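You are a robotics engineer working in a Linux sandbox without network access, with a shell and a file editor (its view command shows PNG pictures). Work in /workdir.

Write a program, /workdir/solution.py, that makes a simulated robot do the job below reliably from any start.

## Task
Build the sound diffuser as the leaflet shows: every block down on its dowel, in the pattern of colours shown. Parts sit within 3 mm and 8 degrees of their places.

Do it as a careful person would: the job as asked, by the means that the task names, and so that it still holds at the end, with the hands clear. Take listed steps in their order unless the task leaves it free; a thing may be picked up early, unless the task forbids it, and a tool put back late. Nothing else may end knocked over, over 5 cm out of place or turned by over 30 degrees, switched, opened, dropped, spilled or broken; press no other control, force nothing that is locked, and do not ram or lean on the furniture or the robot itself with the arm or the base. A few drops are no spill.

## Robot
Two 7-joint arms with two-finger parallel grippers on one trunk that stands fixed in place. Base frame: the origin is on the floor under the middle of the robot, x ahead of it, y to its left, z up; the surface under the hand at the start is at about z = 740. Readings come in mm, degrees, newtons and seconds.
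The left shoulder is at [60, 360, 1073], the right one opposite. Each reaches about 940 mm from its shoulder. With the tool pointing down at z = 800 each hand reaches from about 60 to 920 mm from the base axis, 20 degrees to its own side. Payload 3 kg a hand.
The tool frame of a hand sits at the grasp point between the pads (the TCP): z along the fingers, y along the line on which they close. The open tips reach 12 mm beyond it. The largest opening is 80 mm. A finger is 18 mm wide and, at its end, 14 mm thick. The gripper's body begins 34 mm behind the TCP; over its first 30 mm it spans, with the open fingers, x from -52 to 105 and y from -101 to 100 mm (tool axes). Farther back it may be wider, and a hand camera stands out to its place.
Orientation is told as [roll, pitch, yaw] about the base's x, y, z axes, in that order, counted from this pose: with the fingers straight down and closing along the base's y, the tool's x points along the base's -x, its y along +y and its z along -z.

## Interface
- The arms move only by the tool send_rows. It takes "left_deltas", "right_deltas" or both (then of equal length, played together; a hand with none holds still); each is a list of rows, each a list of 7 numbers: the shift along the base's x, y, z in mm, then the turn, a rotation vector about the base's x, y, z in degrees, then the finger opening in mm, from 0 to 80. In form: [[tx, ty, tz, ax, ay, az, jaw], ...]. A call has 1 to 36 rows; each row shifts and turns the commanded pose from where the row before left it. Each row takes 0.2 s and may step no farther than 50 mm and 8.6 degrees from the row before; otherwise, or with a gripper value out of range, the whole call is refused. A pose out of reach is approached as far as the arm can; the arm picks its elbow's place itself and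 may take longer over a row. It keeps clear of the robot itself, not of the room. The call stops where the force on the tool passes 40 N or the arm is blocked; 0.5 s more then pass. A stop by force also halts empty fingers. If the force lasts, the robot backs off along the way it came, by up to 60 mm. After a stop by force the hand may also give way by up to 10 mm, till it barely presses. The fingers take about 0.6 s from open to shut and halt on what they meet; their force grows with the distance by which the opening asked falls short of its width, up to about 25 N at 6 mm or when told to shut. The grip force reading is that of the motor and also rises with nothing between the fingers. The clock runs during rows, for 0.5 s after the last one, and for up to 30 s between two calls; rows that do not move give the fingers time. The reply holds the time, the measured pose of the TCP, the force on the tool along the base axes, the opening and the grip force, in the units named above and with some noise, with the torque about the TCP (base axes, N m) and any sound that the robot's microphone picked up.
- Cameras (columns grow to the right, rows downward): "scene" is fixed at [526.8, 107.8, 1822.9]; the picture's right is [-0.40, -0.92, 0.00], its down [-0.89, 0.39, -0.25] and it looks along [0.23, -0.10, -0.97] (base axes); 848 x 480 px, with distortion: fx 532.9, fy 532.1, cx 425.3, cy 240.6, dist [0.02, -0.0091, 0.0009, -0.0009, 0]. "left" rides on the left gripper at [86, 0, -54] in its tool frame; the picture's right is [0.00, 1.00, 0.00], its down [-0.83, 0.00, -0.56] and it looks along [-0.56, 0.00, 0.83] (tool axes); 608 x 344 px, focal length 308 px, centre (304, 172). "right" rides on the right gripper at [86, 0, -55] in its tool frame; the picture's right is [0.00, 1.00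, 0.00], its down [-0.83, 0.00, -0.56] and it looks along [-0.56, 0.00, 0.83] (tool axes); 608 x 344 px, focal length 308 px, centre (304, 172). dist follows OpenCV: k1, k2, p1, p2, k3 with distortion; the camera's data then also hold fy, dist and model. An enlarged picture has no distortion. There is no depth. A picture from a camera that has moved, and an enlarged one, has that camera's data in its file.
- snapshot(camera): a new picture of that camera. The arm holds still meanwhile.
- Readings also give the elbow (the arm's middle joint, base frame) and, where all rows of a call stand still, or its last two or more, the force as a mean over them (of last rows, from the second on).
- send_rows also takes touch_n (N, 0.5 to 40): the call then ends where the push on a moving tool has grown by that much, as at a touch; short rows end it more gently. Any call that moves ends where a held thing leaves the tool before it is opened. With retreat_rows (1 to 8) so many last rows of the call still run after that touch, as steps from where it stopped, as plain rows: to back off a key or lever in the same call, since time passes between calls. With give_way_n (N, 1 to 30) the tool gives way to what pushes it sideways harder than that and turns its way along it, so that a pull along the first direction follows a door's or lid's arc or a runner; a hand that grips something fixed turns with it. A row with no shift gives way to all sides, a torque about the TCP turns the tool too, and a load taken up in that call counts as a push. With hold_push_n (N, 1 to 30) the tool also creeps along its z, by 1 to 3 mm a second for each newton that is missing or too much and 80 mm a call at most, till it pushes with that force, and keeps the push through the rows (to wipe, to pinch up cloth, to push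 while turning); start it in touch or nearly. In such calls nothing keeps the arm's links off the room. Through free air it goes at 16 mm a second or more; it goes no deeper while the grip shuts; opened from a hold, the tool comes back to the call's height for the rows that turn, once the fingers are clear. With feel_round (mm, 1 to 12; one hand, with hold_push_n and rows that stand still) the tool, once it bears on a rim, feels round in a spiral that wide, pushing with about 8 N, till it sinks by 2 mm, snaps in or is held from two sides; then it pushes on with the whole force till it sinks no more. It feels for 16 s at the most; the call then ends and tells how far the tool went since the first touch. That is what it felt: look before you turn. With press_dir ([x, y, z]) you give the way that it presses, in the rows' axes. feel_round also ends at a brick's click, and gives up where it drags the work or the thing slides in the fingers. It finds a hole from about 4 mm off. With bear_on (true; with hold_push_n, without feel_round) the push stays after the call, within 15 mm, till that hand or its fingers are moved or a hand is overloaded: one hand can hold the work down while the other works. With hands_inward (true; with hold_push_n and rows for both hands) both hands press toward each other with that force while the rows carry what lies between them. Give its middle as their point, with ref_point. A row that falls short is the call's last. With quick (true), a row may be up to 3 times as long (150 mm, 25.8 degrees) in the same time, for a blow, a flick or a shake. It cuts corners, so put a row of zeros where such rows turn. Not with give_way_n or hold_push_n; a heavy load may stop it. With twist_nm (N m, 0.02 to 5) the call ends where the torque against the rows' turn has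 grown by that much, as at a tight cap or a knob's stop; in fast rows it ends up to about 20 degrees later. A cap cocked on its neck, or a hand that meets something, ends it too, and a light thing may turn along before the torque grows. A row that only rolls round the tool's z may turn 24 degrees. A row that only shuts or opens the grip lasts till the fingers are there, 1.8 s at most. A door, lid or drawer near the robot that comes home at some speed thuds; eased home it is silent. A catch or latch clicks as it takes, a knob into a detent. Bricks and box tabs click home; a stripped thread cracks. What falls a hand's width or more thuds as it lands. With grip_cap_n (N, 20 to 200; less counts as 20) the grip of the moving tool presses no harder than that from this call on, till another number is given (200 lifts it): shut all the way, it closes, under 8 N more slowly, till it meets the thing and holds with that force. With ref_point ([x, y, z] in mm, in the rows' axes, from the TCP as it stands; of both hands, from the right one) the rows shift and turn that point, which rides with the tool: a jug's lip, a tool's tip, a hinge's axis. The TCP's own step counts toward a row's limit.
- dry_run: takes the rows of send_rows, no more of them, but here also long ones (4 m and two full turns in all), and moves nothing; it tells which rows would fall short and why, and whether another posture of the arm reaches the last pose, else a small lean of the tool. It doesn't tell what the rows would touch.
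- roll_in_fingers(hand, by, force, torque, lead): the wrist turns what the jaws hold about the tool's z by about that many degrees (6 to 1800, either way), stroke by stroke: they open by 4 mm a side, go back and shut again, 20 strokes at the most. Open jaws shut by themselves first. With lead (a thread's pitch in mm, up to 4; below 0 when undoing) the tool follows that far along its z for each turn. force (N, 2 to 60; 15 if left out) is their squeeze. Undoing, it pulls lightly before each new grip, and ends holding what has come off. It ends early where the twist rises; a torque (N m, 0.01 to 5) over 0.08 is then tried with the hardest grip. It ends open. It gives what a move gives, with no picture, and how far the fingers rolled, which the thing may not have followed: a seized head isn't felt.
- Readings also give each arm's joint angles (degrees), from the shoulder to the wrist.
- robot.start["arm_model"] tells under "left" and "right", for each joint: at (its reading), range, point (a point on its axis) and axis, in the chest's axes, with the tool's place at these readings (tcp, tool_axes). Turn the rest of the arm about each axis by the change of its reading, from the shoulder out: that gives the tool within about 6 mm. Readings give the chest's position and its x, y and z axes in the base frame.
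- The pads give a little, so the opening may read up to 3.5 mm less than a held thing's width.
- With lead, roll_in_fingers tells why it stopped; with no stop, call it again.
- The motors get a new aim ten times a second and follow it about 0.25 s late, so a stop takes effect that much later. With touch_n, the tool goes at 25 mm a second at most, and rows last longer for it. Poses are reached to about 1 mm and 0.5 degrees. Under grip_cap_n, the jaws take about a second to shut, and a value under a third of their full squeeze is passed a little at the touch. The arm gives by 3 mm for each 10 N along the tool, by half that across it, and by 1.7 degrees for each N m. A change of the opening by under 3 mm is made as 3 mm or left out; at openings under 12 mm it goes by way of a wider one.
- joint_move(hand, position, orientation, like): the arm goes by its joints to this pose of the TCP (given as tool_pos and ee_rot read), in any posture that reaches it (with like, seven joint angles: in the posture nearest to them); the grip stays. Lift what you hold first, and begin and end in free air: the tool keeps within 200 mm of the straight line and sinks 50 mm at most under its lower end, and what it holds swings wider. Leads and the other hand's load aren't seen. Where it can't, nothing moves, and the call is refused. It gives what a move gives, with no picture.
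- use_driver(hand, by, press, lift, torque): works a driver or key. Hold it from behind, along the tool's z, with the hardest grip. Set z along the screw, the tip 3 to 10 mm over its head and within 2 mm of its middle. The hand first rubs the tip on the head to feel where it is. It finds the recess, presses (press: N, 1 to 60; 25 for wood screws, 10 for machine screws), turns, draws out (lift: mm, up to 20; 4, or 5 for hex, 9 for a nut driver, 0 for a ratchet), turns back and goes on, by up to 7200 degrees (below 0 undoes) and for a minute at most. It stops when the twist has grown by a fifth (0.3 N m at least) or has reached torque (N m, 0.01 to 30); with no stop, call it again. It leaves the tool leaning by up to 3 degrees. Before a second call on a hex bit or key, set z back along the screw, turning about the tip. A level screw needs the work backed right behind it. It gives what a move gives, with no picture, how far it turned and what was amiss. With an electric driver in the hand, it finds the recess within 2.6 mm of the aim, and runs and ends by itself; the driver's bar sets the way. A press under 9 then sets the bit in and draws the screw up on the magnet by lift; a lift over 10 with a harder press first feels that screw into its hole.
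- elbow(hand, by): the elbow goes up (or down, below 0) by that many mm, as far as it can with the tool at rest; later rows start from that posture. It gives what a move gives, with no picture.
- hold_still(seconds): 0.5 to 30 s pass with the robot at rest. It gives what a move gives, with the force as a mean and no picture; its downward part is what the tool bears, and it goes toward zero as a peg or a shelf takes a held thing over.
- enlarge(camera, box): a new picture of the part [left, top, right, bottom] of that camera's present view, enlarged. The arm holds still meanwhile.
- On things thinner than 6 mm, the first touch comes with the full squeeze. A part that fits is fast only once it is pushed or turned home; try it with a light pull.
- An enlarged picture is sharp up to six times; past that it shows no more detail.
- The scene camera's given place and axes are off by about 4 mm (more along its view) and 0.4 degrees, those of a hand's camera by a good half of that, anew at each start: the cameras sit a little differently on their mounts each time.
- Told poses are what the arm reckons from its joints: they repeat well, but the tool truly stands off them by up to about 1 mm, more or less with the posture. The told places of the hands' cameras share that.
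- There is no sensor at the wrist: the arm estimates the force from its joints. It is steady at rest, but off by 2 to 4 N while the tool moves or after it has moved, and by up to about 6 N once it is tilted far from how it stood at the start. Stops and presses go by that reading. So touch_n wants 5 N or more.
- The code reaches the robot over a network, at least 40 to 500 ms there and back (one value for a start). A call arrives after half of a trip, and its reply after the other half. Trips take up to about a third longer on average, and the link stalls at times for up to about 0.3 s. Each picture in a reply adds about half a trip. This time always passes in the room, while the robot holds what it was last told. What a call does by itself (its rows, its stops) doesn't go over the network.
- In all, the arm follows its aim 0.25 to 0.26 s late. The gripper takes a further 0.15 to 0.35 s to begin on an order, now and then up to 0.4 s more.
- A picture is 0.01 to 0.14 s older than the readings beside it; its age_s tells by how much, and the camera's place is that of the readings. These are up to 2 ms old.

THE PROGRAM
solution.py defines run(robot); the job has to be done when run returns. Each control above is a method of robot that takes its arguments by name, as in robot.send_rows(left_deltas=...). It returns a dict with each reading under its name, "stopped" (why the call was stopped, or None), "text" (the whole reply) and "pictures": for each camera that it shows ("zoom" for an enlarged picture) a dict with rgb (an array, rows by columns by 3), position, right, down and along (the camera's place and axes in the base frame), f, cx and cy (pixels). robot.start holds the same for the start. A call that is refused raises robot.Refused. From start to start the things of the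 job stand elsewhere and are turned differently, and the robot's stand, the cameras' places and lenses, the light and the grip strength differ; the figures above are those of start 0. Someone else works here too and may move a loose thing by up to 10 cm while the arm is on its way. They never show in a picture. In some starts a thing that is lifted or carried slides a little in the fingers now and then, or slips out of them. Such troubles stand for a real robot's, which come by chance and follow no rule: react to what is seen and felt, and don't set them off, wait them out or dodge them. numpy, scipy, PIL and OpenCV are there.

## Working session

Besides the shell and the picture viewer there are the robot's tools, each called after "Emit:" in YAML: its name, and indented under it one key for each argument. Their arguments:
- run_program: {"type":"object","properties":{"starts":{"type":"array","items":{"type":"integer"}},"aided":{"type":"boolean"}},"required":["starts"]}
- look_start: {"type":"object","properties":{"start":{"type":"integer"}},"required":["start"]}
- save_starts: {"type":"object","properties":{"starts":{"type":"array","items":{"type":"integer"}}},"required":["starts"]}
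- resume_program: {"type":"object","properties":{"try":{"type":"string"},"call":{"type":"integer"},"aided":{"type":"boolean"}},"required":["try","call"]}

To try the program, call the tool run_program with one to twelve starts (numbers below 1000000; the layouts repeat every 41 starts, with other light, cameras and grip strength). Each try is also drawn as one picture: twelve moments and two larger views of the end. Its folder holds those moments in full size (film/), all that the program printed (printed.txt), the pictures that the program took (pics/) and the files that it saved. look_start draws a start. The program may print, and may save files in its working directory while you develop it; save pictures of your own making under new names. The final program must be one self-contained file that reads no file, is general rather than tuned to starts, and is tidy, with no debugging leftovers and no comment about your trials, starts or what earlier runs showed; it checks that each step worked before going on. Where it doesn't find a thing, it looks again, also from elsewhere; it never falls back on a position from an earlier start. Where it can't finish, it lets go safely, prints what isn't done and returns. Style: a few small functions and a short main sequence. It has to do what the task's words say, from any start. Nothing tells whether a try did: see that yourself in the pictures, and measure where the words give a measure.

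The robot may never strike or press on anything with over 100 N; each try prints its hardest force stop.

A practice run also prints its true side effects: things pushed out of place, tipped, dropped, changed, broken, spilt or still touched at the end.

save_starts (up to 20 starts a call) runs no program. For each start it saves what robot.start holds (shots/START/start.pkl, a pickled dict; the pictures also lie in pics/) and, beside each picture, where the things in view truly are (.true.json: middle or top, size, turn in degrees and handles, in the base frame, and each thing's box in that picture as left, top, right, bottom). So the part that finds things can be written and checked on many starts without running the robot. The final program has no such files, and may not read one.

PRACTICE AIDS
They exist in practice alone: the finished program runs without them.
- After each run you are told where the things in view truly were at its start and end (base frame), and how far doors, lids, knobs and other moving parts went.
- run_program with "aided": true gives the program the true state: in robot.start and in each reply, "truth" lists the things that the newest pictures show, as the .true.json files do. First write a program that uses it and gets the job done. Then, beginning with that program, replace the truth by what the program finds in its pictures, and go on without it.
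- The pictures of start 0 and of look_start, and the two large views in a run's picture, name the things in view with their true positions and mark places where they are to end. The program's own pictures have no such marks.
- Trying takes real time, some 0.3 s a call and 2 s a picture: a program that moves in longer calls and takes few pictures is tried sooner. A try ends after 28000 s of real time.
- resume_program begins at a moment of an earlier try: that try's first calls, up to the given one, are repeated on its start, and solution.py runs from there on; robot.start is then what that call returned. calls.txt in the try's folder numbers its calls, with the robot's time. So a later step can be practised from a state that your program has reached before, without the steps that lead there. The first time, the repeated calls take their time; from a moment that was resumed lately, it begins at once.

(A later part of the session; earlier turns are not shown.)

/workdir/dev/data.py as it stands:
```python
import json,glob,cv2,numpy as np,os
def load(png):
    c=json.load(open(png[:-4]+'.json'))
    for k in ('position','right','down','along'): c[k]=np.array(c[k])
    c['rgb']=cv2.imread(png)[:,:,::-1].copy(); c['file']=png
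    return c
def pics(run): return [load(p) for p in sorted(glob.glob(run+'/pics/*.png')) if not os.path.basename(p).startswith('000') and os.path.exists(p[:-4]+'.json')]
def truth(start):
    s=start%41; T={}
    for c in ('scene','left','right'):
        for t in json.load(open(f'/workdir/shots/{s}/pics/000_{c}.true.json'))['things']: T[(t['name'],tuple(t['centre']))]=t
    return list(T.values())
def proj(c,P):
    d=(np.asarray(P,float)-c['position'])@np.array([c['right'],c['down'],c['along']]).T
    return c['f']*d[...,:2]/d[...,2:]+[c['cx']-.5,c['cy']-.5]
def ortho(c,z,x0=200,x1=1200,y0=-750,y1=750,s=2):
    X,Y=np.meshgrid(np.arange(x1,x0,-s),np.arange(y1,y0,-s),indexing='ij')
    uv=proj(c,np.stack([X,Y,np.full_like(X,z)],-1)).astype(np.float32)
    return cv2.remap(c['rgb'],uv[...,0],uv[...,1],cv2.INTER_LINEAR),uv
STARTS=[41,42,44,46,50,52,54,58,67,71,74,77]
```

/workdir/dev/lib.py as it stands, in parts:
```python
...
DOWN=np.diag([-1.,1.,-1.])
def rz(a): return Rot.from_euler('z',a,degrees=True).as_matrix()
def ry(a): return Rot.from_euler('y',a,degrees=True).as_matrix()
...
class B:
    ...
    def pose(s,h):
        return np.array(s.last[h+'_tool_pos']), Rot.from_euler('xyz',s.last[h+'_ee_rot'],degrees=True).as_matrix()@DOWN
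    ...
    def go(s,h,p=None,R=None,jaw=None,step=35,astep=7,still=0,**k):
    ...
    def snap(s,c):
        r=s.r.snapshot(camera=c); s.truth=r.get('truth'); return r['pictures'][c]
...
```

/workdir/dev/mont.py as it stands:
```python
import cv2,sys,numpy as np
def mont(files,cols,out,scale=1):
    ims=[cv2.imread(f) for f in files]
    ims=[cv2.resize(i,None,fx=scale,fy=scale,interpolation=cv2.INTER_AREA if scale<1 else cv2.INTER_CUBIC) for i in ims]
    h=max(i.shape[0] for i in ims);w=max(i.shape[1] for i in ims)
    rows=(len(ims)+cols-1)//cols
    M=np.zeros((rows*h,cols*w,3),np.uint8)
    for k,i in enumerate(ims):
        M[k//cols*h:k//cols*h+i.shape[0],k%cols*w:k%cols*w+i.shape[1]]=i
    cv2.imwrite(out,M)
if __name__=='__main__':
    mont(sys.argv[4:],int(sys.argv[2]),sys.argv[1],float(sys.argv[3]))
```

View /workdir/view/m1.png

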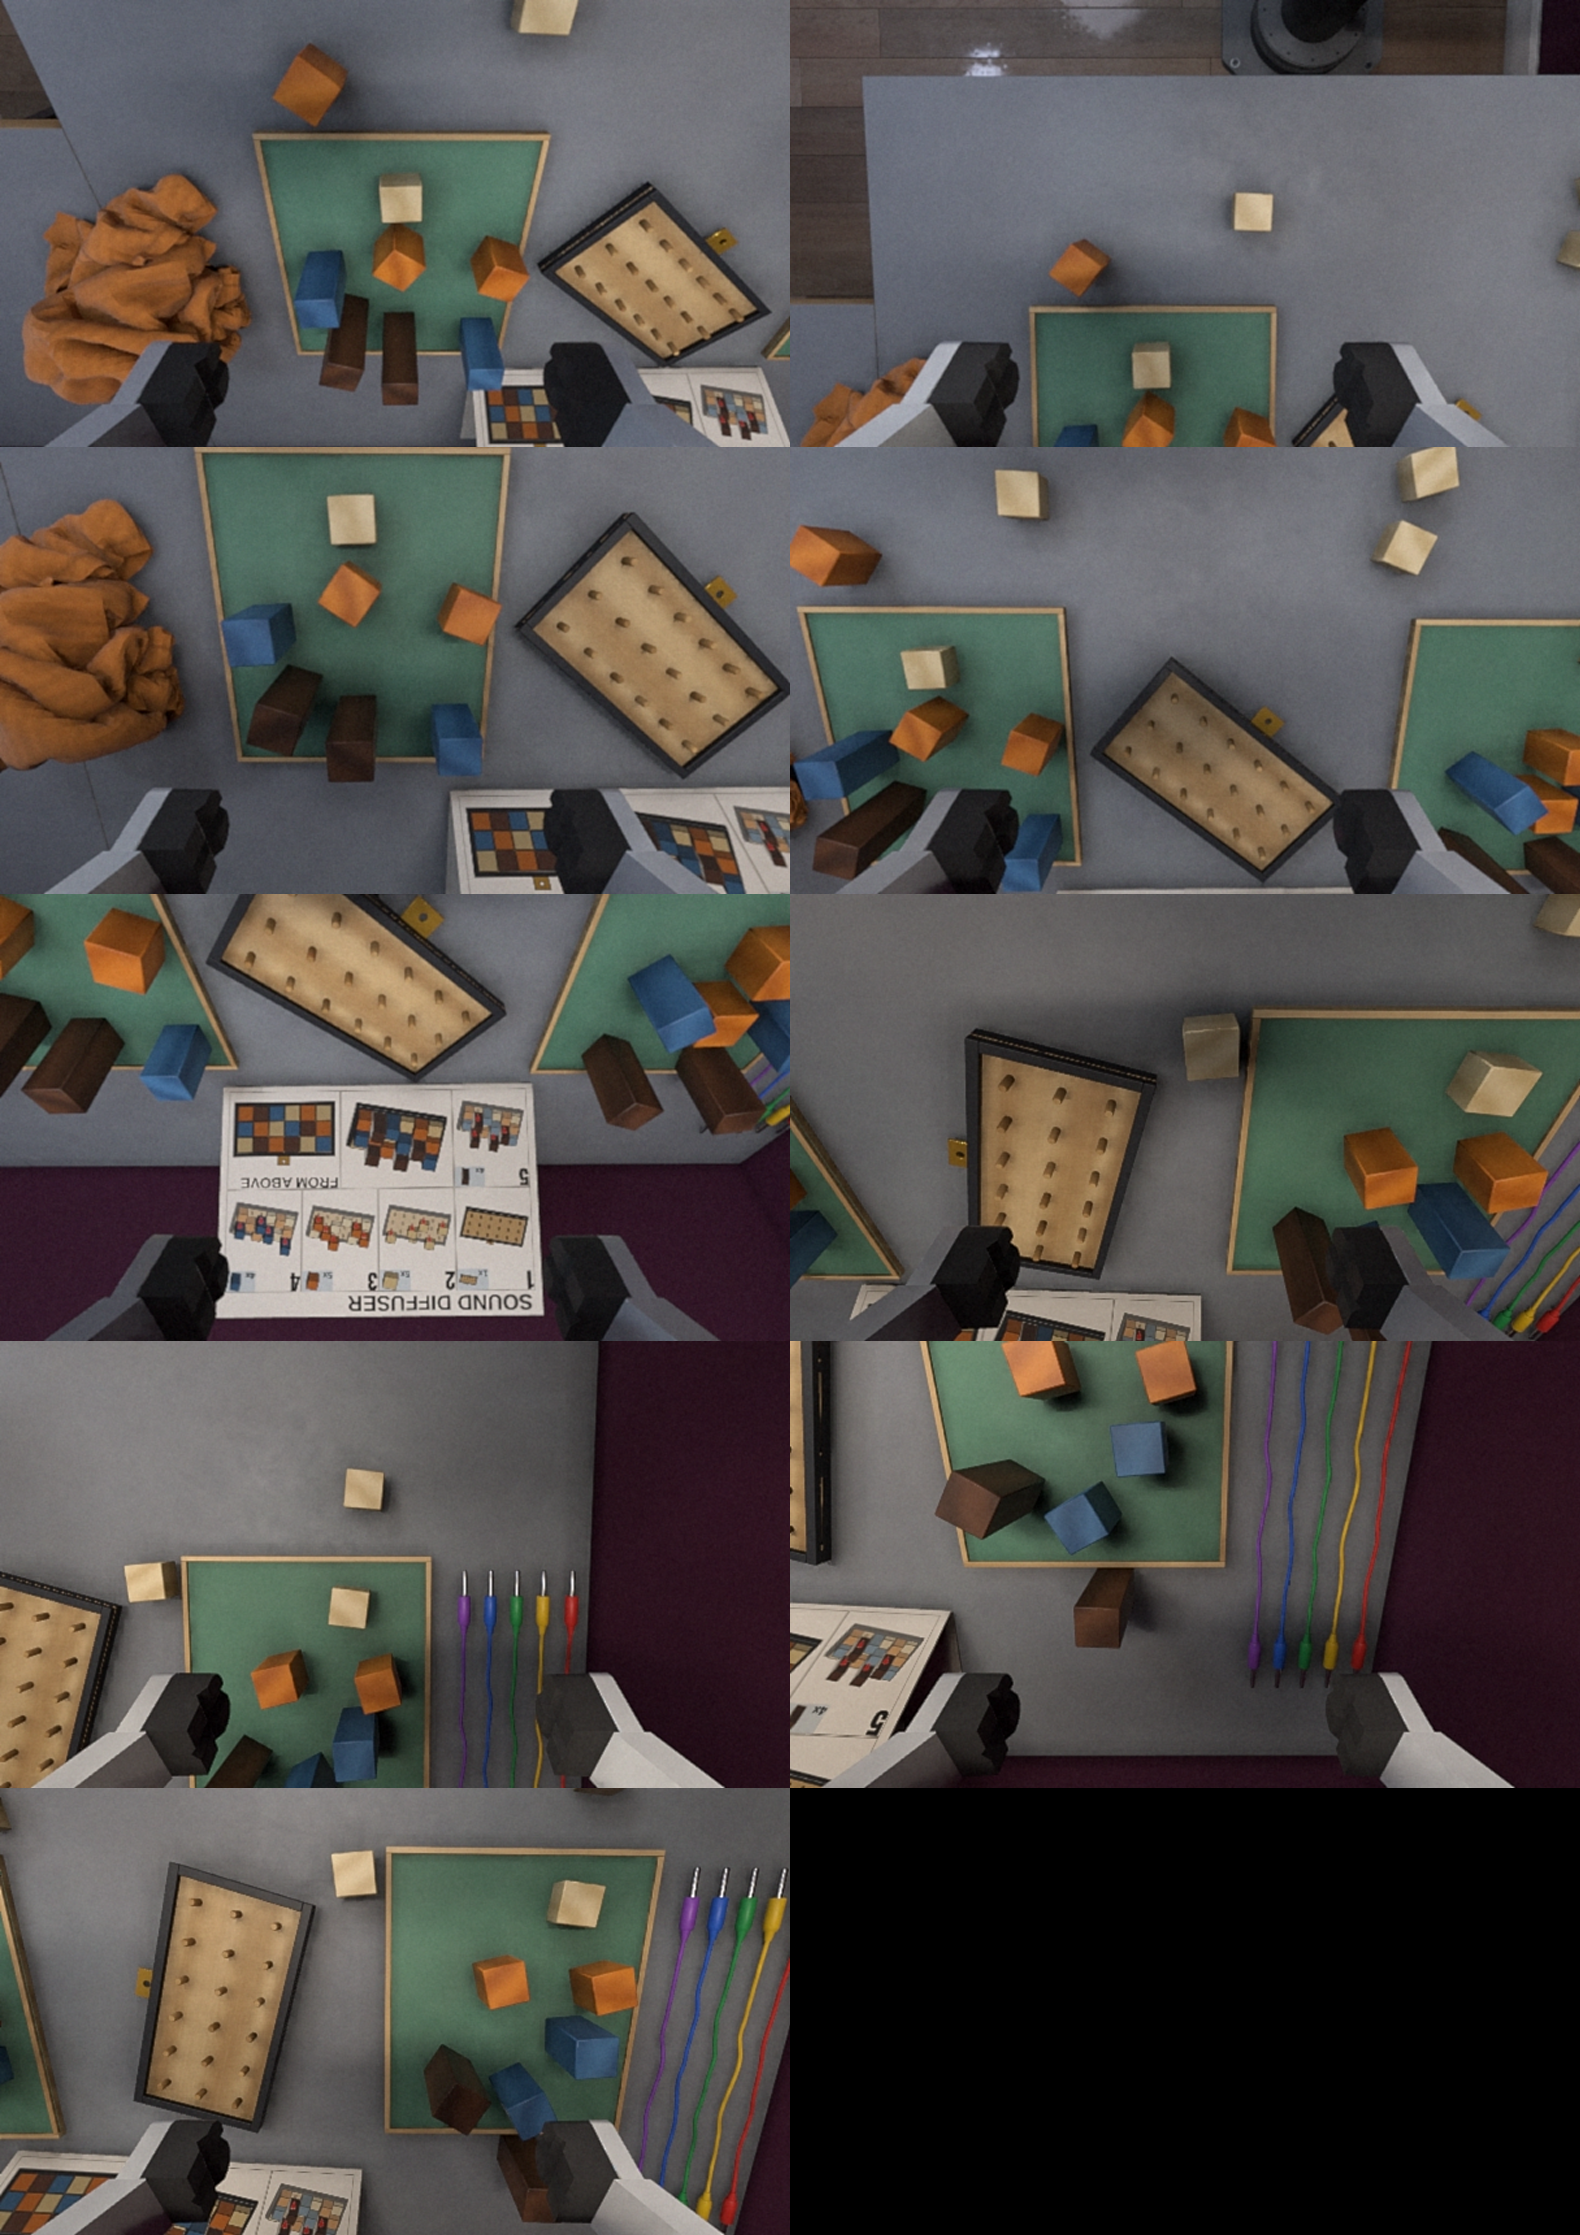

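```bash
cd /workdir && cat > solution.py <<'EOF'
import sys; sys.path.insert(0,'/workdir/dev')
from lib import *
B.show=lambda s,h,p=None: (print(h,p,s.last['stopped'],s.last[h+'_tool_pos'],s.last[h+'_joint angles']) if s.last['stopped'] or np.linalg.norm(s.pose(h)[0]-p)>3 else None)
def run(robot):
    b=B(robot)
    for h,s in (('left',1),('right',-1)):
        b.go(h,[440,s*400,1150],rz(-s*90)@ry(17)@DOWN,step=48,astep=8)
    for h,s in (('left',1),('right',-1)):
        R=rz(-s*180)@ry(34)@DOWN
        for p in ([480,s*330,1237],[720,s*360,1237],[640,s*90,1237]):
            b.go(h,p,R,step=48,astep=8); b.snap(h)
        b.go(h,[440,s*400,1150],rz(-s*90)@ry(17)@DOWN,step=48,astep=8)
    b.go('right',[600,0,1100],ry(-22)@DOWN,step=48,astep=8); b.snap('right')
EOF
python3 - <<'EOF'
import sys; sys.path.insert(0,'dev')
from data import *
ims=[]
for s in (41,74,50):
    c=pics(f'runs/008_start{s}')[0]
    ims.append(np.hstack([cv2.resize(np.clip(255*(c['rgb'][245:344,a:b,::-1]/255.)**.6,0,255).astype(np.uint8),None,fx=4,fy=4,interpolation=cv2.INTER_CUBIC) for a,b in ((20,200),(408,588))]))
cv2.imwrite('view/m1.png',np.vstack(ims))
EOF
```

```text
(no output)
```

View /workdir/view/m1.png

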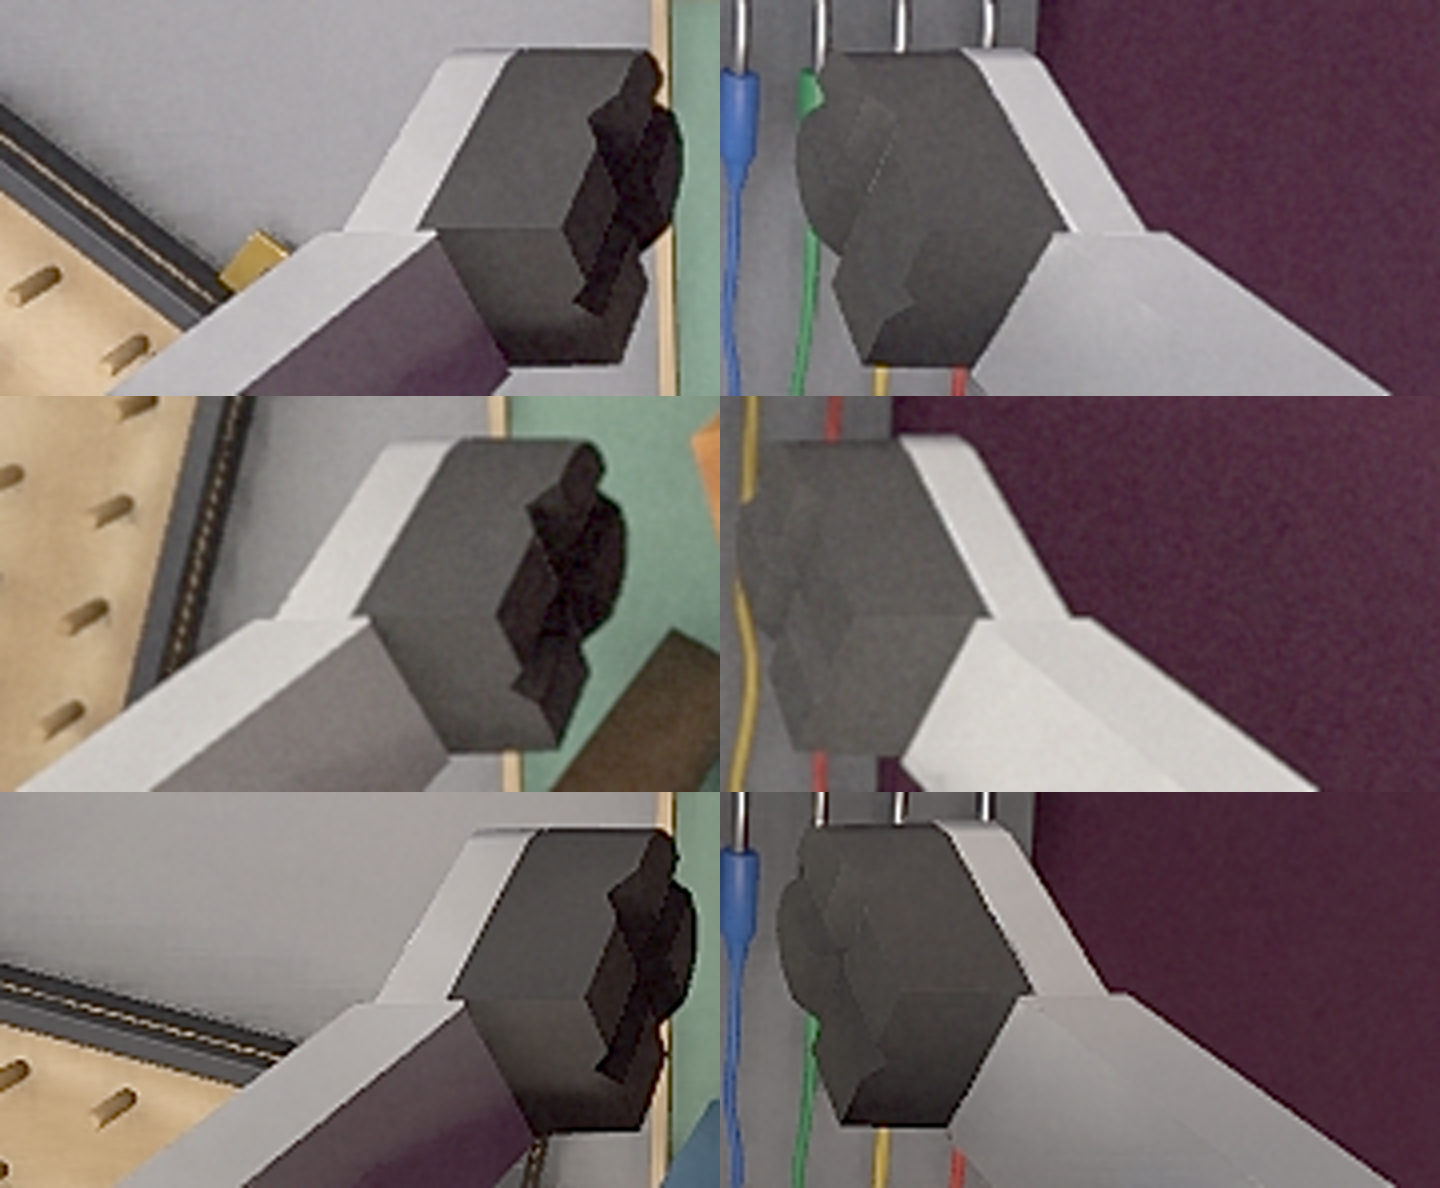

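Emit:
run_program:
  starts: [82,85,89,91,94,101,106,108,110,112,115,118]

```text
start 82: the program ran to its end; ended at 30 s after 18 calls; force stops 0; side effects: none; picture: runs/009_start82/film.png
truly, at the start (base frame, mm): diffuser frame middle [785.0, -47.0, 755.0], turned 50.0 degrees; cream block middle [644.0, 359.0, 763.0], turned -20.0 degrees; orange block middle [550.0, -440.0, 767.0], turned 143.0 degrees; cream block middle [469.0, 137.0, 755.0], turned 16.0 degrees; blue block middle [822.0, 376.0, 788.0], turned -165.0 degrees; brown block middle [899.0, 348.0, 800.0], turned 105.0 degrees; orange block middle [743.0, -259.0, 775.0], turned -21.0 degrees; orange block middle [755.0, 318.0, 775.0], turned -86.0 degrees; brown block middle [858.0, -365.0, 800.0], turned -88.0 degrees; blue block middle [868.0, -266.0, 788.0], turned 91.0 degrees; cream block middle [492.0, -255.0, 755.0], turned -92.0 degrees; orange block middle [813.0, 299.0, 775.0], turned -87.0 degrees; blue block middle [760.0, -449.0, 788.0], turned -86.0 degrees; blue block middle [790.0, 237.0, 788.0], turned 43.0 degrees; cream block middle [539.0, 123.0, 755.0], turned 69.0 degrees; brown block middle [828.0, -427.0, 800.0], turned 162.0 degrees
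truly, at the end (base frame, mm): diffuser frame middle [785.0, -47.0, 755.0], turned 50.0 degrees; cream block middle [644.0, 359.0, 763.0], turned -20.0 degrees; orange block middle [550.0, -440.0, 767.0], turned 143.0 degrees; cream block middle [469.0, 137.0, 755.0], turned 16.0 degrees; blue block middle [822.0, 376.0, 788.0], turned -165.0 degrees; brown block middle [899.0, 348.0, 800.0], turned 105.0 degrees; orange block middle [743.0, -259.0, 775.0], turned -21.0 degrees; orange block middle [755.0, 318.0, 775.0], turned -86.0 degrees; brown block middle [858.0, -365.0, 800.0], turned -88.0 degrees; blue block middle [868.0, -266.0, 788.0], turned 91.0 degrees; cream block middle [492.0, -255.0, 755.0], turned -92.0 degrees; orange block middle [813.0, 299.0, 775.0], turned -87.0 degrees; blue block middle [760.0, -449.0, 788.0], turned -86.0 degrees; blue block middle [790.0, 237.0, 788.0], turned 43.0 degrees; cream block middle [539.0, 123.0, 755.0], turned 69.0 degrees; brown block middle [828.0, -427.0, 800.0], turned 162.0 degrees

start 85: the program ran to its end; ended at 33 s after 18 calls; force stops 0; side effects: none; picture: runs/009_start85/film.png
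truly, at the start (base frame, mm): diffuser frame middle [786.0, 65.0, 755.0], turned 68.0 degrees; cream block middle [650.0, 456.0, 763.0], turned -132.0 degrees; orange block middle [646.0, -344.0, 775.0], turned -101.0 degrees; cream block middle [553.0, 268.0, 755.0], turned -55.0 degrees; blue block middle [834.0, 454.0, 788.0], turned 166.0 degrees; brown block middle [868.0, 387.0, 800.0], turned -120.0 degrees; orange block middle [825.0, -167.0, 775.0], turned -97.0 degrees; orange block middle [772.0, 396.0, 775.0], turned -73.0 degrees; brown block middle [867.0, -366.0, 800.0], turned 73.0 degrees; blue block middle [885.0, -203.0, 788.0], turned -150.0 degrees; cream block middle [699.0, -181.0, 763.0], turned 178.0 degrees; orange block middle [760.0, 469.0, 775.0], turned -98.0 degrees; blue block middle [721.0, -348.0, 788.0], turned 176.0 degrees; blue block middle [731.0, 283.0, 788.0], turned 124.0 degrees; cream block middle [656.0, 344.0, 763.0], turned 155.0 degrees; brown block middle [783.0, -374.0, 800.0], turned -29.0 degrees
truly, at the end (base frame, mm): diffuser frame middle [786.0, 65.0, 755.0], turned 68.0 degrees; cream block middle [650.0, 456.0, 763.0], turned -132.0 degrees; orange block middle [646.0, -344.0, 775.0], turned -101.0 degrees; cream block middle [553.0, 268.0, 755.0], turned -55.0 degrees; blue block middle [834.0, 454.0, 788.0], turned 166.0 degrees; brown block middle [868.0, 387.0, 800.0], turned -120.0 degrees; orange block middle [825.0, -167.0, 775.0], turned -97.0 degrees; orange block middle [772.0, 396.0, 775.0], turned -73.0 degrees; brown block middle [867.0, -366.0, 800.0], turned 73.0 degrees; blue block middle [885.0, -203.0, 788.0], turned -150.0 degrees; cream block middle [699.0, -181.0, 763.0], turned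 178.0 degrees; orange block middle [760.0, 469.0, 775.0], turned -98.0 degrees; blue block middle [721.0, -348.0, 788.0], turned 176.0 degrees; blue block middle [731.0, 283.0, 788.0], turned 124.0 degrees; cream block middle [656.0, 344.0, 763.0], turned 155.0 degrees; brown block middle [783.0, -374.0, 800.0], turned -29.0 degrees

start 89: the program ran to its end; ended at 36 s after 18 calls; force stops 0; side effects: none; picture: runs/009_start89/film.png
truly, at the start (base frame, mm): diffuser frame middle [723.0, 16.0, 755.0], turned -1.0 degrees; cream block middle [630.0, 266.0, 763.0], turned 100.0 degrees; orange block middle [646.0, -411.0, 775.0], turned 178.0 degrees; cream block middle [536.0, 317.0, 755.0], turned -162.0 degrees; blue block middle [858.0, 419.0, 788.0], turned -81.0 degrees; brown block middle [858.0, 335.0, 800.0], turned -94.0 degrees; orange block middle [763.0, -211.0, 775.0], turned 19.0 degrees; orange block middle [783.0, 334.0, 775.0], turned 172.0 degrees; brown block middle [873.0, -312.0, 800.0], turned 64.0 degrees; blue block middle [858.0, -231.0, 788.0], turned -90.0 degrees; cream block middle [673.0, -206.0, 763.0], turned -106.0 degrees; orange block middle [760.0, 419.0, 775.0], turned -98.0 degrees; blue block middle [723.0, -400.0, 788.0], turned 158.0 degrees; blue block middle [720.0, 242.0, 788.0], turned -4.0 degrees; cream block middle [662.0, 335.0, 763.0], turned -97.0 degrees; brown block middle [822.0, -392.0, 800.0], turned 168.0 degrees
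truly, at the end (base frame, mm): diffuser frame middle [723.0, 16.0, 755.0], turned -1.0 degrees; cream block middle [630.0, 266.0, 763.0], turned 100.0 degrees; orange block middle [646.0, -411.0, 775.0], turned 178.0 degrees; cream block middle [536.0, 317.0, 755.0], turned -162.0 degrees; blue block middle [858.0, 419.0, 788.0], turned -81.0 degrees; brown block middle [858.0, 335.0, 800.0], turned -94.0 degrees; orange block middle [763.0, -211.0, 775.0], turned 19.0 degrees; orange block middle [783.0, 334.0, 775.0], turned 172.0 degrees; brown block middle [873.0, -312.0, 800.0], turned 64.0 degrees; blue block middle [858.0, -231.0, 788.0], turned -90.0 degrees; cream block middle [673.0, -206.0, 763.0], turned -106.0 degrees; orange block middle [760.0, 419.0, 775.0], turned -98.0 degrees; blue block middle [723.0, -400.0, 788.0], turned 158.0 degrees; blue block middle [720.0, 242.0, 788.0], turned -4.0 degrees; cream block middle [662.0, 335.0, 763.0], turned -97.0 degrees; brown block middle [822.0, -392.0, 800.0], turned 168.0 degrees
left [ 720.  360. 1237.] None [718.5, 362.6, 1238.6] [64.9, -1.5, -64.6, 106.8, -1.9, 40.1, -178.9]

start 91: the program ran to its end; ended at 32 s after 18 calls; force stops 0; side effects: none; picture: runs/009_start91/film.png
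truly, at the start (base frame, mm): diffuser frame middle [792.0, -49.0, 755.0], turned -106.0 degrees; cream block middle [661.0, 372.0, 763.0], turned -90.0 degrees; orange block middle [693.0, -383.0, 775.0], turned -46.0 degrees; cream block middle [566.0, 284.0, 755.0], turned -120.0 degrees; blue block middle [857.0, 361.0, 788.0], turned -85.0 degrees; brown block middle [817.0, 281.0, 800.0], turned 68.0 degrees; orange block middle [789.0, -276.0, 775.0], turned -162.0 degrees; orange block middle [755.0, 282.0, 775.0], turned -86.0 degrees; brown block middle [876.0, -381.0, 800.0], turned 12.0 degrees; blue block middle [879.0, -279.0, 788.0], turned 52.0 degrees; cream block middle [624.0, -161.0, 755.0], turned -11.0 degrees; orange block middle [730.0, 373.0, 775.0], turned 56.0 degrees; blue block middle [757.0, -462.0, 788.0], turned 157.0 degrees; blue block middle [756.0, 187.0, 788.0], turned 101.0 degrees; cream block middle [638.0, 272.0, 763.0], turned 13.0 degrees; brown block middle [851.0, -468.0, 800.0], turned 146.0 degrees
truly, at the end (base frame, mm): diffuser frame middle [792.0, -49.0, 755.0], turned -106.0 degrees; cream block middle [661.0, 372.0, 763.0], turned -90.0 degrees; orange block middle [693.0, -383.0, 775.0], turned -46.0 degrees; cream block middle [566.0, 284.0, 755.0], turned -120.0 degrees; blue block middle [857.0, 361.0, 788.0], turned -85.0 degrees; brown block middle [817.0, 281.0, 800.0], turned 68.0 degrees; orange block middle [789.0, -276.0, 775.0], turned -162.0 degrees; orange block middle [755.0, 282.0, 775.0], turned -86.0 degrees; brown block middle [876.0, -381.0, 800.0], turned 12.0 degrees; blue block middle [879.0, -279.0, 788.0], turned 52.0 degrees; cream block middle [624.0, -161.0, 755.0], turned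 -11.0 degrees; orange block middle [730.0, 373.0, 775.0], turned 56.0 degrees; blue block middle [757.0, -462.0, 788.0], turned 157.0 degrees; blue block middle [756.0, 187.0, 788.0], turned 101.0 degrees; cream block middle [638.0, 272.0, 763.0], turned 13.0 degrees; brown block middle [851.0, -468.0, 800.0], turned 146.0 degrees
left [ 480.  330. 1237.] stopped in row 12 (left hand): the arm was blocked (forearm on something outside); the commanded pose is now the measured one [472.4, 343.6, 1219.9] [34.1, -47.2, -21.5, 144.3, -37.0, 56.9, -132.5]

start 94: the program ran to its end; ended at 33 s after 18 calls; force stops 0; side effects: none; picture: runs/009_start94/film.png
truly, at the start (base frame, mm): diffuser frame middle [732.0, 83.0, 755.0], turned -90.0 degrees; cream block middle [667.0, 463.0, 763.0], turned -126.0 degrees; orange block middle [574.0, -323.0, 767.0], turned -48.0 degrees; cream block middle [643.0, 306.0, 763.0], turned 140.0 degrees; blue block middle [839.0, 457.0, 788.0], turned 152.0 degrees; brown block middle [862.0, 393.0, 800.0], turned -96.0 degrees; orange block middle [723.0, -125.0, 775.0], turned -119.0 degrees; orange block middle [768.0, 378.0, 775.0], turned 53.0 degrees; brown block middle [856.0, -219.0, 800.0], turned -85.0 degrees; blue block middle [871.0, -137.0, 788.0], turned 28.0 degrees; cream block middle [562.0, -16.0, 755.0], turned 109.0 degrees; orange block middle [762.0, 464.0, 775.0], turned -141.0 degrees; blue block middle [759.0, -329.0, 788.0], turned 150.0 degrees; blue block middle [741.0, 286.0, 788.0], turned -177.0 degrees; cream block middle [559.0, 288.0, 755.0], turned 99.0 degrees; brown block middle [842.0, -306.0, 800.0], turned -173.0 degrees
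truly, at the end (base frame, mm): diffuser frame middle [732.0, 83.0, 755.0], turned -90.0 degrees; cream block middle [667.0, 463.0, 763.0], turned -126.0 degrees; orange block middle [574.0, -323.0, 767.0], turned -48.0 degrees; cream block middle [643.0, 306.0, 763.0], turned 140.0 degrees; blue block middle [839.0, 457.0, 788.0], turned 152.0 degrees; brown block middle [862.0, 393.0, 800.0], turned -96.0 degrees; orange block middle [723.0, -125.0, 775.0], turned -119.0 degrees; orange block middle [768.0, 378.0, 775.0], turned 53.0 degrees; brown block middle [856.0, -219.0, 800.0], turned -85.0 degrees; blue block middle [871.0, -137.0, 788.0], turned 28.0 degrees; cream block middle [562.0, -16.0, 755.0], turned 109.0 degrees; orange block middle [762.0, 464.0, 775.0], turned -141.0 degrees; blue block middle [759.0, -329.0, 788.0], turned 150.0 degrees; blue block middle [741.0, 286.0, 788.0], turned -177.0 degrees; cream block middle [559.0, 288.0, 755.0], turned 99.0 degrees; brown block middle [842.0, -306.0, 800.0], turned -173.0 degrees

start 101: the program ran to its end; ended at 31 s after 18 calls; force stops 0; side effects: none; picture: runs/009_start101/film.png
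truly, at the start (base frame, mm): diffuser frame middle [767.0, 119.0, 755.0], turned 118.0 degrees; cream block middle [541.0, 305.0, 755.0], turned -110.0 degrees; orange block middle [676.0, -272.0, 775.0], turned 73.0 degrees; cream block middle [631.0, 350.0, 763.0], turned -179.0 degrees; blue block middle [858.0, 519.0, 788.0], turned -81.0 degrees; brown block middle [858.0, 435.0, 800.0], turned -94.0 degrees; orange block middle [756.0, -144.0, 775.0], turned 122.0 degrees; orange block middle [776.0, 458.0, 775.0], turned 0.0 degrees; brown block middle [870.0, -221.0, 800.0], turned -19.0 degrees; blue block middle [868.0, -114.0, 788.0], turned -150.0 degrees; cream block middle [551.0, -52.0, 755.0], turned 135.0 degrees; orange block middle [760.0, 519.0, 775.0], turned -98.0 degrees; blue block middle [745.0, -269.0, 788.0], turned -128.0 degrees; blue block middle [753.0, 335.0, 788.0], turned 158.0 degrees; cream block middle [662.0, 435.0, 763.0], turned -97.0 degrees; brown block middle [852.0, -311.0, 800.0], turned -57.0 degrees
truly, at the end (base frame, mm): diffuser frame middle [767.0, 119.0, 755.0], turned 118.0 degrees; cream block middle [541.0, 305.0, 755.0], turned -110.0 degrees; orange block middle [676.0, -272.0, 775.0], turned 73.0 degrees; cream block middle [631.0, 350.0, 763.0], turned -179.0 degrees; blue block middle [858.0, 519.0, 788.0], turned -81.0 degrees; brown block middle [858.0, 435.0, 800.0], turned -94.0 degrees; orange block middle [756.0, -144.0, 775.0], turned 122.0 degrees; orange block middle [776.0, 458.0, 775.0], turned 0.0 degrees; brown block middle [870.0, -221.0, 800.0], turned -19.0 degrees; blue block middle [868.0, -114.0, 788.0], turned -150.0 degrees; cream block middle [551.0, -52.0, 755.0], turned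 135.0 degrees; orange block middle [760.0, 519.0, 775.0], turned -98.0 degrees; blue block middle [745.0, -269.0, 788.0], turned -128.0 degrees; blue block middle [753.0, 335.0, 788.0], turned 158.0 degrees; cream block middle [662.0, 435.0, 763.0], turned -97.0 degrees; brown block middle [852.0, -311.0, 800.0], turned -57.0 degrees

start 106: the program ran to its end; ended at 37 s after 18 calls; force stops 0; side effects: none; picture: runs/009_start106/film.png
truly, at the start (base frame, mm): diffuser frame middle [772.0, 62.0, 755.0], turned -128.0 degrees; cream block middle [641.0, 434.0, 763.0], turned -67.0 degrees; orange block middle [567.0, -334.0, 767.0], turned 98.0 degrees; cream block middle [658.0, 294.0, 763.0], turned -97.0 degrees; blue block middle [838.0, 459.0, 788.0], turned -60.0 degrees; brown block middle [871.0, 370.0, 800.0], turned -87.0 degrees; orange block middle [760.0, -163.0, 775.0], turned -78.0 degrees; orange block middle [720.0, 358.0, 775.0], turned -96.0 degrees; brown block middle [871.0, -291.0, 800.0], turned 120.0 degrees; blue block middle [842.0, -186.0, 788.0], turned -89.0 degrees; cream block middle [569.0, -76.0, 755.0], turned 94.0 degrees; orange block middle [751.0, 465.0, 775.0], turned -97.0 degrees; blue block middle [749.0, -330.0, 788.0], turned -139.0 degrees; blue block middle [780.0, 378.0, 788.0], turned -1.0 degrees; cream block middle [629.0, 356.0, 763.0], turned -150.0 degrees; brown block middle [848.0, -354.0, 800.0], turned -85.0 degrees
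truly, at the end (base frame, mm): diffuser frame middle [772.0, 62.0, 755.0], turned -128.0 degrees; cream block middle [641.0, 434.0, 763.0], turned -67.0 degrees; orange block middle [567.0, -334.0, 767.0], turned 98.0 degrees; cream block middle [658.0, 294.0, 763.0], turned -97.0 degrees; blue block middle [838.0, 459.0, 788.0], turned -60.0 degrees; brown block middle [871.0, 370.0, 800.0], turned -87.0 degrees; orange block middle [760.0, -163.0, 775.0], turned -78.0 degrees; orange block middle [720.0, 358.0, 775.0], turned -96.0 degrees; brown block middle [871.0, -291.0, 800.0], turned 120.0 degrees; blue block middle [842.0, -186.0, 788.0], turned -89.0 degrees; cream block middle [569.0, -76.0, 755.0], turned 94.0 degrees; orange block middle [751.0, 465.0, 775.0], turned -97.0 degrees; blue block middle [749.0, -330.0, 788.0], turned -139.0 degrees; blue block middle [780.0, 378.0, 788.0], turned -1.0 degrees; cream block middle [629.0, 356.0, 763.0], turned -150.0 degrees; brown block middle [848.0, -354.0, 800.0], turned -85.0 degrees

start 108: the program ran to its end; ended at 33 s after 18 calls; force stops 0; side effects: none; picture: runs/009_start108/film.png
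truly, at the start (base frame, mm): diffuser frame middle [766.0, -7.0, 755.0], turned 174.0 degrees; cream block middle [555.0, 138.0, 755.0], turned -89.0 degrees; orange block middle [542.0, -465.0, 767.0], turned 73.0 degrees; cream block middle [496.0, 250.0, 755.0], turned -45.0 degrees; blue block middle [858.0, 369.0, 788.0], turned -81.0 degrees; brown block middle [874.0, 302.0, 800.0], turned -160.0 degrees; orange block middle [797.0, -313.0, 775.0], turned -176.0 degrees; orange block middle [886.0, 206.0, 775.0], turned 57.0 degrees; brown block middle [857.0, -386.0, 800.0], turned -151.0 degrees; blue block middle [860.0, -308.0, 788.0], turned -138.0 degrees; cream block middle [683.0, -179.0, 755.0], turned 79.0 degrees; orange block middle [783.0, 333.0, 775.0], turned 43.0 degrees; blue block middle [756.0, -429.0, 788.0], turned -44.0 degrees; blue block middle [739.0, 217.0, 788.0], turned -173.0 degrees; cream block middle [564.0, 313.0, 755.0], turned 13.0 degrees; brown block middle [872.0, -447.0, 800.0], turned -84.0 degrees
truly, at the end (base frame, mm): diffuser frame middle [766.0, -7.0, 755.0], turned 174.0 degrees; cream block middle [555.0, 138.0, 755.0], turned -89.0 degrees; orange block middle [542.0, -465.0, 767.0], turned 73.0 degrees; cream block middle [496.0, 250.0, 755.0], turned -45.0 degrees; blue block middle [858.0, 369.0, 788.0], turned -81.0 degrees; brown block middle [874.0, 302.0, 800.0], turned -160.0 degrees; orange block middle [797.0, -313.0, 775.0], turned -176.0 degrees; orange block middle [886.0, 206.0, 775.0], turned 57.0 degrees; brown block middle [857.0, -386.0, 800.0], turned -151.0 degrees; blue block middle [860.0, -308.0, 788.0], turned -138.0 degrees; cream block middle [683.0, -179.0, 755.0], turned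 79.0 degrees; orange block middle [783.0, 333.0, 775.0], turned 43.0 degrees; blue block middle [756.0, -429.0, 788.0], turned -44.0 degrees; blue block middle [739.0, 217.0, 788.0], turned -173.0 degrees; cream block middle [564.0, 313.0, 755.0], turned 13.0 degrees; brown block middle [872.0, -447.0, 800.0], turned -84.0 degrees
left [ 480.  330. 1237.] stopped in row 12 (left hand): the arm was blocked (forearm on something outside); the commanded pose is now the measured one [479.9, 333.2, 1234.6] [34.1, -47.8, -22.5, 144.2, -33.2, 51.3, -149.9]

start 110: the program ran to its end; ended at 35 s after 18 calls; force stops 0; side effects: none; picture: runs/009_start110/film.png
truly, at the start (base frame, mm): diffuser frame middle [735.0, 78.0, 755.0], turned 26.0 degrees; cream block middle [649.0, 426.0, 763.0], turned -154.0 degrees; orange block middle [653.0, -376.0, 775.0], turned 64.0 degrees; cream block middle [651.0, 335.0, 763.0], turned -136.0 degrees; blue block middle [860.0, 441.0, 788.0], turned -1.0 degrees; brown block middle [888.0, 381.0, 800.0], turned 17.0 degrees; orange block middle [739.0, -172.0, 775.0], turned 39.0 degrees; orange block middle [747.0, 365.0, 775.0], turned 74.0 degrees; brown block middle [884.0, -255.0, 800.0], turned 68.0 degrees; blue block middle [862.0, -191.0, 788.0], turned -92.0 degrees; cream block middle [570.0, -166.0, 755.0], turned 78.0 degrees; orange block middle [762.0, 463.0, 775.0], turned -98.0 degrees; blue block middle [737.0, -372.0, 788.0], turned -54.0 degrees; blue block middle [763.0, 295.0, 788.0], turned -92.0 degrees; cream block middle [511.0, 384.0, 755.0], turned 42.0 degrees; brown block middle [857.0, -359.0, 800.0], turned -89.0 degrees
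truly, at the end (base frame, mm): diffuser frame middle [735.0, 78.0, 755.0], turned 26.0 degrees; cream block middle [649.0, 426.0, 763.0], turned -154.0 degrees; orange block middle [653.0, -376.0, 775.0], turned 64.0 degrees; cream block middle [651.0, 335.0, 763.0], turned -136.0 degrees; blue block middle [860.0, 441.0, 788.0], turned -1.0 degrees; brown block middle [888.0, 381.0, 800.0], turned 17.0 degrees; orange block middle [739.0, -172.0, 775.0], turned 39.0 degrees; orange block middle [747.0, 365.0, 775.0], turned 74.0 degrees; brown block middle [884.0, -255.0, 800.0], turned 68.0 degrees; blue block middle [862.0, -191.0, 788.0], turned -92.0 degrees; cream block middle [570.0, -166.0, 755.0], turned 78.0 degrees; orange block middle [762.0, 463.0, 775.0], turned -98.0 degrees; blue block middle [737.0, -372.0, 788.0], turned -54.0 degrees; blue block middle [763.0, 295.0, 788.0], turned -92.0 degrees; cream block middle [511.0, 384.0, 755.0], turned 42.0 degrees; brown block middle [857.0, -359.0, 800.0], turned -89.0 degrees

start 112: the program ran to its end; ended at 29 s after 18 calls; force stops 0; side effects: none; picture: runs/009_start112/film.png
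truly, at the start (base frame, mm): diffuser frame middle [800.0, 76.0, 755.0], turned 93.0 degrees; cream block middle [589.0, 516.0, 763.0], turned -176.0 degrees; orange block middle [503.0, -302.0, 767.0], turned 91.0 degrees; cream block middle [600.0, 345.0, 763.0], turned 126.0 degrees; blue block middle [776.0, 484.0, 788.0], turned -65.0 degrees; brown block middle [806.0, 411.0, 800.0], turned -93.0 degrees; orange block middle [718.0, -135.0, 775.0], turned -93.0 degrees; orange block middle [676.0, 409.0, 775.0], turned 54.0 degrees; brown block middle [844.0, -238.0, 800.0], turned -115.0 degrees; blue block middle [753.0, -251.0, 788.0], turned -39.0 degrees; cream block middle [661.0, -22.0, 755.0], turned 14.0 degrees; orange block middle [674.0, 502.0, 775.0], turned -45.0 degrees; blue block middle [682.0, -284.0, 788.0], turned -75.0 degrees; blue block middle [709.0, 327.0, 788.0], turned -92.0 degrees; cream block middle [610.0, 410.0, 763.0], turned -97.0 degrees; brown block middle [853.0, -328.0, 800.0], turned 180.0 degrees
truly, at the end (base frame, mm): diffuser frame middle [800.0, 76.0, 755.0], turned 93.0 degrees; cream block middle [589.0, 516.0, 763.0], turned -176.0 degrees; orange block middle [503.0, -302.0, 767.0], turned 91.0 degrees; cream block middle [600.0, 345.0, 763.0], turned 126.0 degrees; blue block middle [776.0, 484.0, 788.0], turned -65.0 degrees; brown block middle [806.0, 411.0, 800.0], turned -93.0 degrees; orange block middle [718.0, -135.0, 775.0], turned -93.0 degrees; orange block middle [676.0, 409.0, 775.0], turned 54.0 degrees; brown block middle [844.0, -238.0, 800.0], turned -115.0 degrees; blue block middle [753.0, -251.0, 788.0], turned -39.0 degrees; cream block middle [661.0, -22.0, 755.0], turned 14.0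 degrees; orange block middle [674.0, 502.0, 775.0], turned -45.0 degrees; blue block middle [682.0, -284.0, 788.0], turned -75.0 degrees; blue block middle [709.0, 327.0, 788.0], turned -92.0 degrees; cream block middle [610.0, 410.0, 763.0], turned -97.0 degrees; brown block middle [853.0, -328.0, 800.0], turned 180.0 degrees

start 115: the program ran to its end; ended at 33 s after 18 calls; force stops 0; side effects: none; picture: runs/009_start115/film.png
truly, at the start (base frame, mm): diffuser frame middle [663.0, -96.0, 755.0], turned 164.0 degrees; cream block middle [428.0, 301.0, 755.0], turned 85.0 degrees; orange block middle [359.0, -461.0, 767.0], turned 23.0 degrees; cream block middle [528.0, 65.0, 755.0], turned 5.0 degrees; blue block middle [755.0, 241.0, 788.0], turned 29.0 degrees; brown block middle [843.0, 255.0, 792.0], turned -2.0 degrees; orange block middle [670.0, -351.0, 775.0], turned -93.0 degrees; orange block middle [630.0, 212.0, 775.0], turned -166.0 degrees; brown block middle [767.0, -418.0, 800.0], turned 27.0 degrees; blue block middle [734.0, -352.0, 788.0], turned 92.0 degrees; cream block middle [470.0, -304.0, 755.0], turned 9.0 degrees; orange block middle [635.0, 317.0, 775.0], turned 105.0 degrees; blue block middle [643.0, -502.0, 788.0], turned -98.0 degrees; blue block middle [694.0, 295.0, 788.0], turned -175.0 degrees; cream block middle [554.0, 285.0, 763.0], turned -97.0 degrees; brown block middle [753.0, -490.0, 800.0], turned -101.0 degrees
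truly, at the end (base frame, mm): diffuser frame middle [663.0, -96.0, 755.0], turned 164.0 degrees; cream block middle [428.0, 301.0, 755.0], turned 85.0 degrees; orange block middle [359.0, -461.0, 767.0], turned 23.0 degrees; cream block middle [528.0, 65.0, 755.0], turned 5.0 degrees; blue block middle [755.0, 241.0, 788.0], turned 29.0 degrees; brown block middle [843.0, 255.0, 792.0], turned -2.0 degrees; orange block middle [670.0, -351.0, 775.0], turned -93.0 degrees; orange block middle [630.0, 212.0, 775.0], turned -166.0 degrees; brown block middle [767.0, -418.0, 800.0], turned 27.0 degrees; blue block middle [734.0, -352.0, 788.0], turned 92.0 degrees; cream block middle [470.0, -304.0, 755.0], turned 9.0 degrees; orange block middle [635.0, 317.0, 775.0], turned 105.0 degrees; blue block middle [643.0, -502.0, 788.0], turned -98.0 degrees; blue block middle [694.0, 295.0, 788.0], turned -175.0 degrees; cream block middle [554.0, 285.0, 763.0], turned -97.0 degrees; brown block middle [753.0, -490.0, 800.0], turned -101.0 degrees
left [ 480.  330. 1237.] stopped in row 5 (left hand): the arm was blocked (forearm on something outside); the commanded pose is now the measured one [451.6, 379.9, 1175.9] [27.7, -39.4, -17.4, 141.1, -33.2, 71.9, -93.1]
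left [ 440.  400. 1150.] stopped in row 11 (left hand): the arm was blocked; the commanded pose is now the measured one [494.2, 315.7, 1172.3] [44.6, -30.2, -25.4, 132.7, -35.0, 74.1, -82.2]

start 118: the program ran to its end; ended at 37 s after 18 calls; force stops 0; side effects: none; picture: runs/009_start118/film.png
truly, at the start (base frame, mm): diffuser frame middle [764.0, 156.0, 755.0], turned -6.0 degrees; cream block middle [541.0, 450.0, 755.0], turned 49.0 degrees; orange block middle [678.0, -327.0, 775.0], turned -121.0 degrees; cream block middle [513.0, 366.0, 755.0], turned 173.0 degrees; blue block middle [858.0, 519.0, 788.0], turned -81.0 degrees; brown block middle [726.0, 362.0, 800.0], turned 1.0 degrees; orange block middle [737.0, -155.0, 775.0], turned -167.0 degrees; orange block middle [776.0, 442.0, 775.0], turned -3.0 degrees; brown block middle [852.0, -238.0, 800.0], turned -130.0 degrees; blue block middle [821.0, -133.0, 788.0], turned -132.0 degrees; cream block middle [630.0, 1.0, 755.0], turned -19.0 degrees; orange block middle [740.0, 505.0, 775.0], turned 166.0 degrees; blue block middle [749.0, -296.0, 788.0], turned -79.0 degrees; blue block middle [796.0, 386.0, 788.0], turned -97.0 degrees; cream block middle [521.0, 286.0, 755.0], turned 168.0 degrees; brown block middle [821.0, -305.0, 800.0], turned 102.0 degrees
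truly, at the end (base frame, mm): diffuser frame middle [764.0, 156.0, 755.0], turned -6.0 degrees; cream block middle [541.0, 450.0, 755.0], turned 49.0 degrees; orange block middle [678.0, -327.0, 775.0], turned -121.0 degrees; cream block middle [513.0, 366.0, 755.0], turned 173.0 degrees; blue block middle [858.0, 519.0, 788.0], turned -81.0 degrees; brown block middle [726.0, 362.0, 800.0], turned 1.0 degrees; orange block middle [737.0, -155.0, 775.0], turned -167.0 degrees; orange block middle [776.0, 442.0, 775.0], turned -3.0 degrees; brown block middle [852.0, -238.0, 800.0], turned -130.0 degrees; blue block middle [821.0, -133.0, 788.0], turned -132.0 degrees; cream block middle [630.0, 1.0, 755.0], turned -19.0 degrees; orange block middle [740.0, 505.0, 775.0], turned 166.0 degrees; blue block middle [749.0, -296.0, 788.0], turned -79.0 degrees; blue block middle [796.0, 386.0, 788.0], turned -97.0 degrees; cream block middle [521.0, 286.0, 755.0], turned 168.0 degrees; brown block middle [821.0, -305.0, 800.0], turned 102.0 degrees
```

```bash
cd /workdir && ls runs/009_start115 runs/009_start115/film; cat runs/009_start115/calls.txt | cut -c1-250; python3 dev/mont.py view/m1.png 2 0.9 runs/009_start115/film/*0[1-4]*.png 2>&1 | tail -1; python3 - <<'EOF'
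import pickle,numpy as np
d=pickle.load(open('shots/33/start.pkl','rb'))
print(d['arm_model']['left'])
EOF
```

```text
runs/009_start115:
calls.txt
film
film.png
pics
printed.txt
solution.py

runs/009_start115/film:
00_0s.png
01_6s.png
02_6s.png
03_11s.png
04_11s.png
05_17s.png
06_17s.png
07_22s.png
08_22s.png
09_28s.png
10_28s.png
11_33s.png
1 3.1 s send_rows
2 6.1 s send_rows
3 7.8 s send_rows
4 7.9 s snapshot
5 11.2 s send_rows
6 11.3 s snapshot
7 14.0 s send_rows
8 14.2 s snapshot
9 16.9 s send_rows
10 20.0 s send_rows
11 20.2 s snapshot
12 22.1 s send_rows
13 22.3 s snapshot
14 24.3 s send_rows
15 24.4 s snapshot
16 28.4 s send_rows
17 32.4 s send_rows
18 32.6 s snapshot
{'at': [26.18, 2.9, 3.52, 123.53, -0.21, 53.55, 29.84], 'range': [[-164.0, 164.0], [-99.0, 99.0], [-164.0, 164.0], [6.0, 174.0], [-164.0, 164.0], [-33.0, 179.0], [-209.0, 119.0]], 'point': [[60.0, 360.0, 0.0], [60.0, 360.0, 0.0], [74.3, 353.0, 315.6], [145.9, 312.1, 311.4], [456.6, 134.3, 149.8], [456.6, 134.3, 149.8], [533.0, 90.5, 42.9]], 'axis': [[0.0, 0.0, -1.0], [0.4412, 0.8974, 0.0], [-0.0453, 0.0223, -0.9987], [0.4955, 0.8686, -0.0031], [-0.698, 0.4003, 0.5938], [0.4974, 0.8675, -0.0001], [-0.0004, 0.0004, 1.0]], 'slides': [False, False, False, False, False, False, False], 'tcp': [533.0, 90.5, -57.1], 'tool_axes': [[-1.0, -0.0001, -0.0004], [-0.0001, 1.0, -0.0004], [0.0004, -0.0004, -1.0]]}
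```

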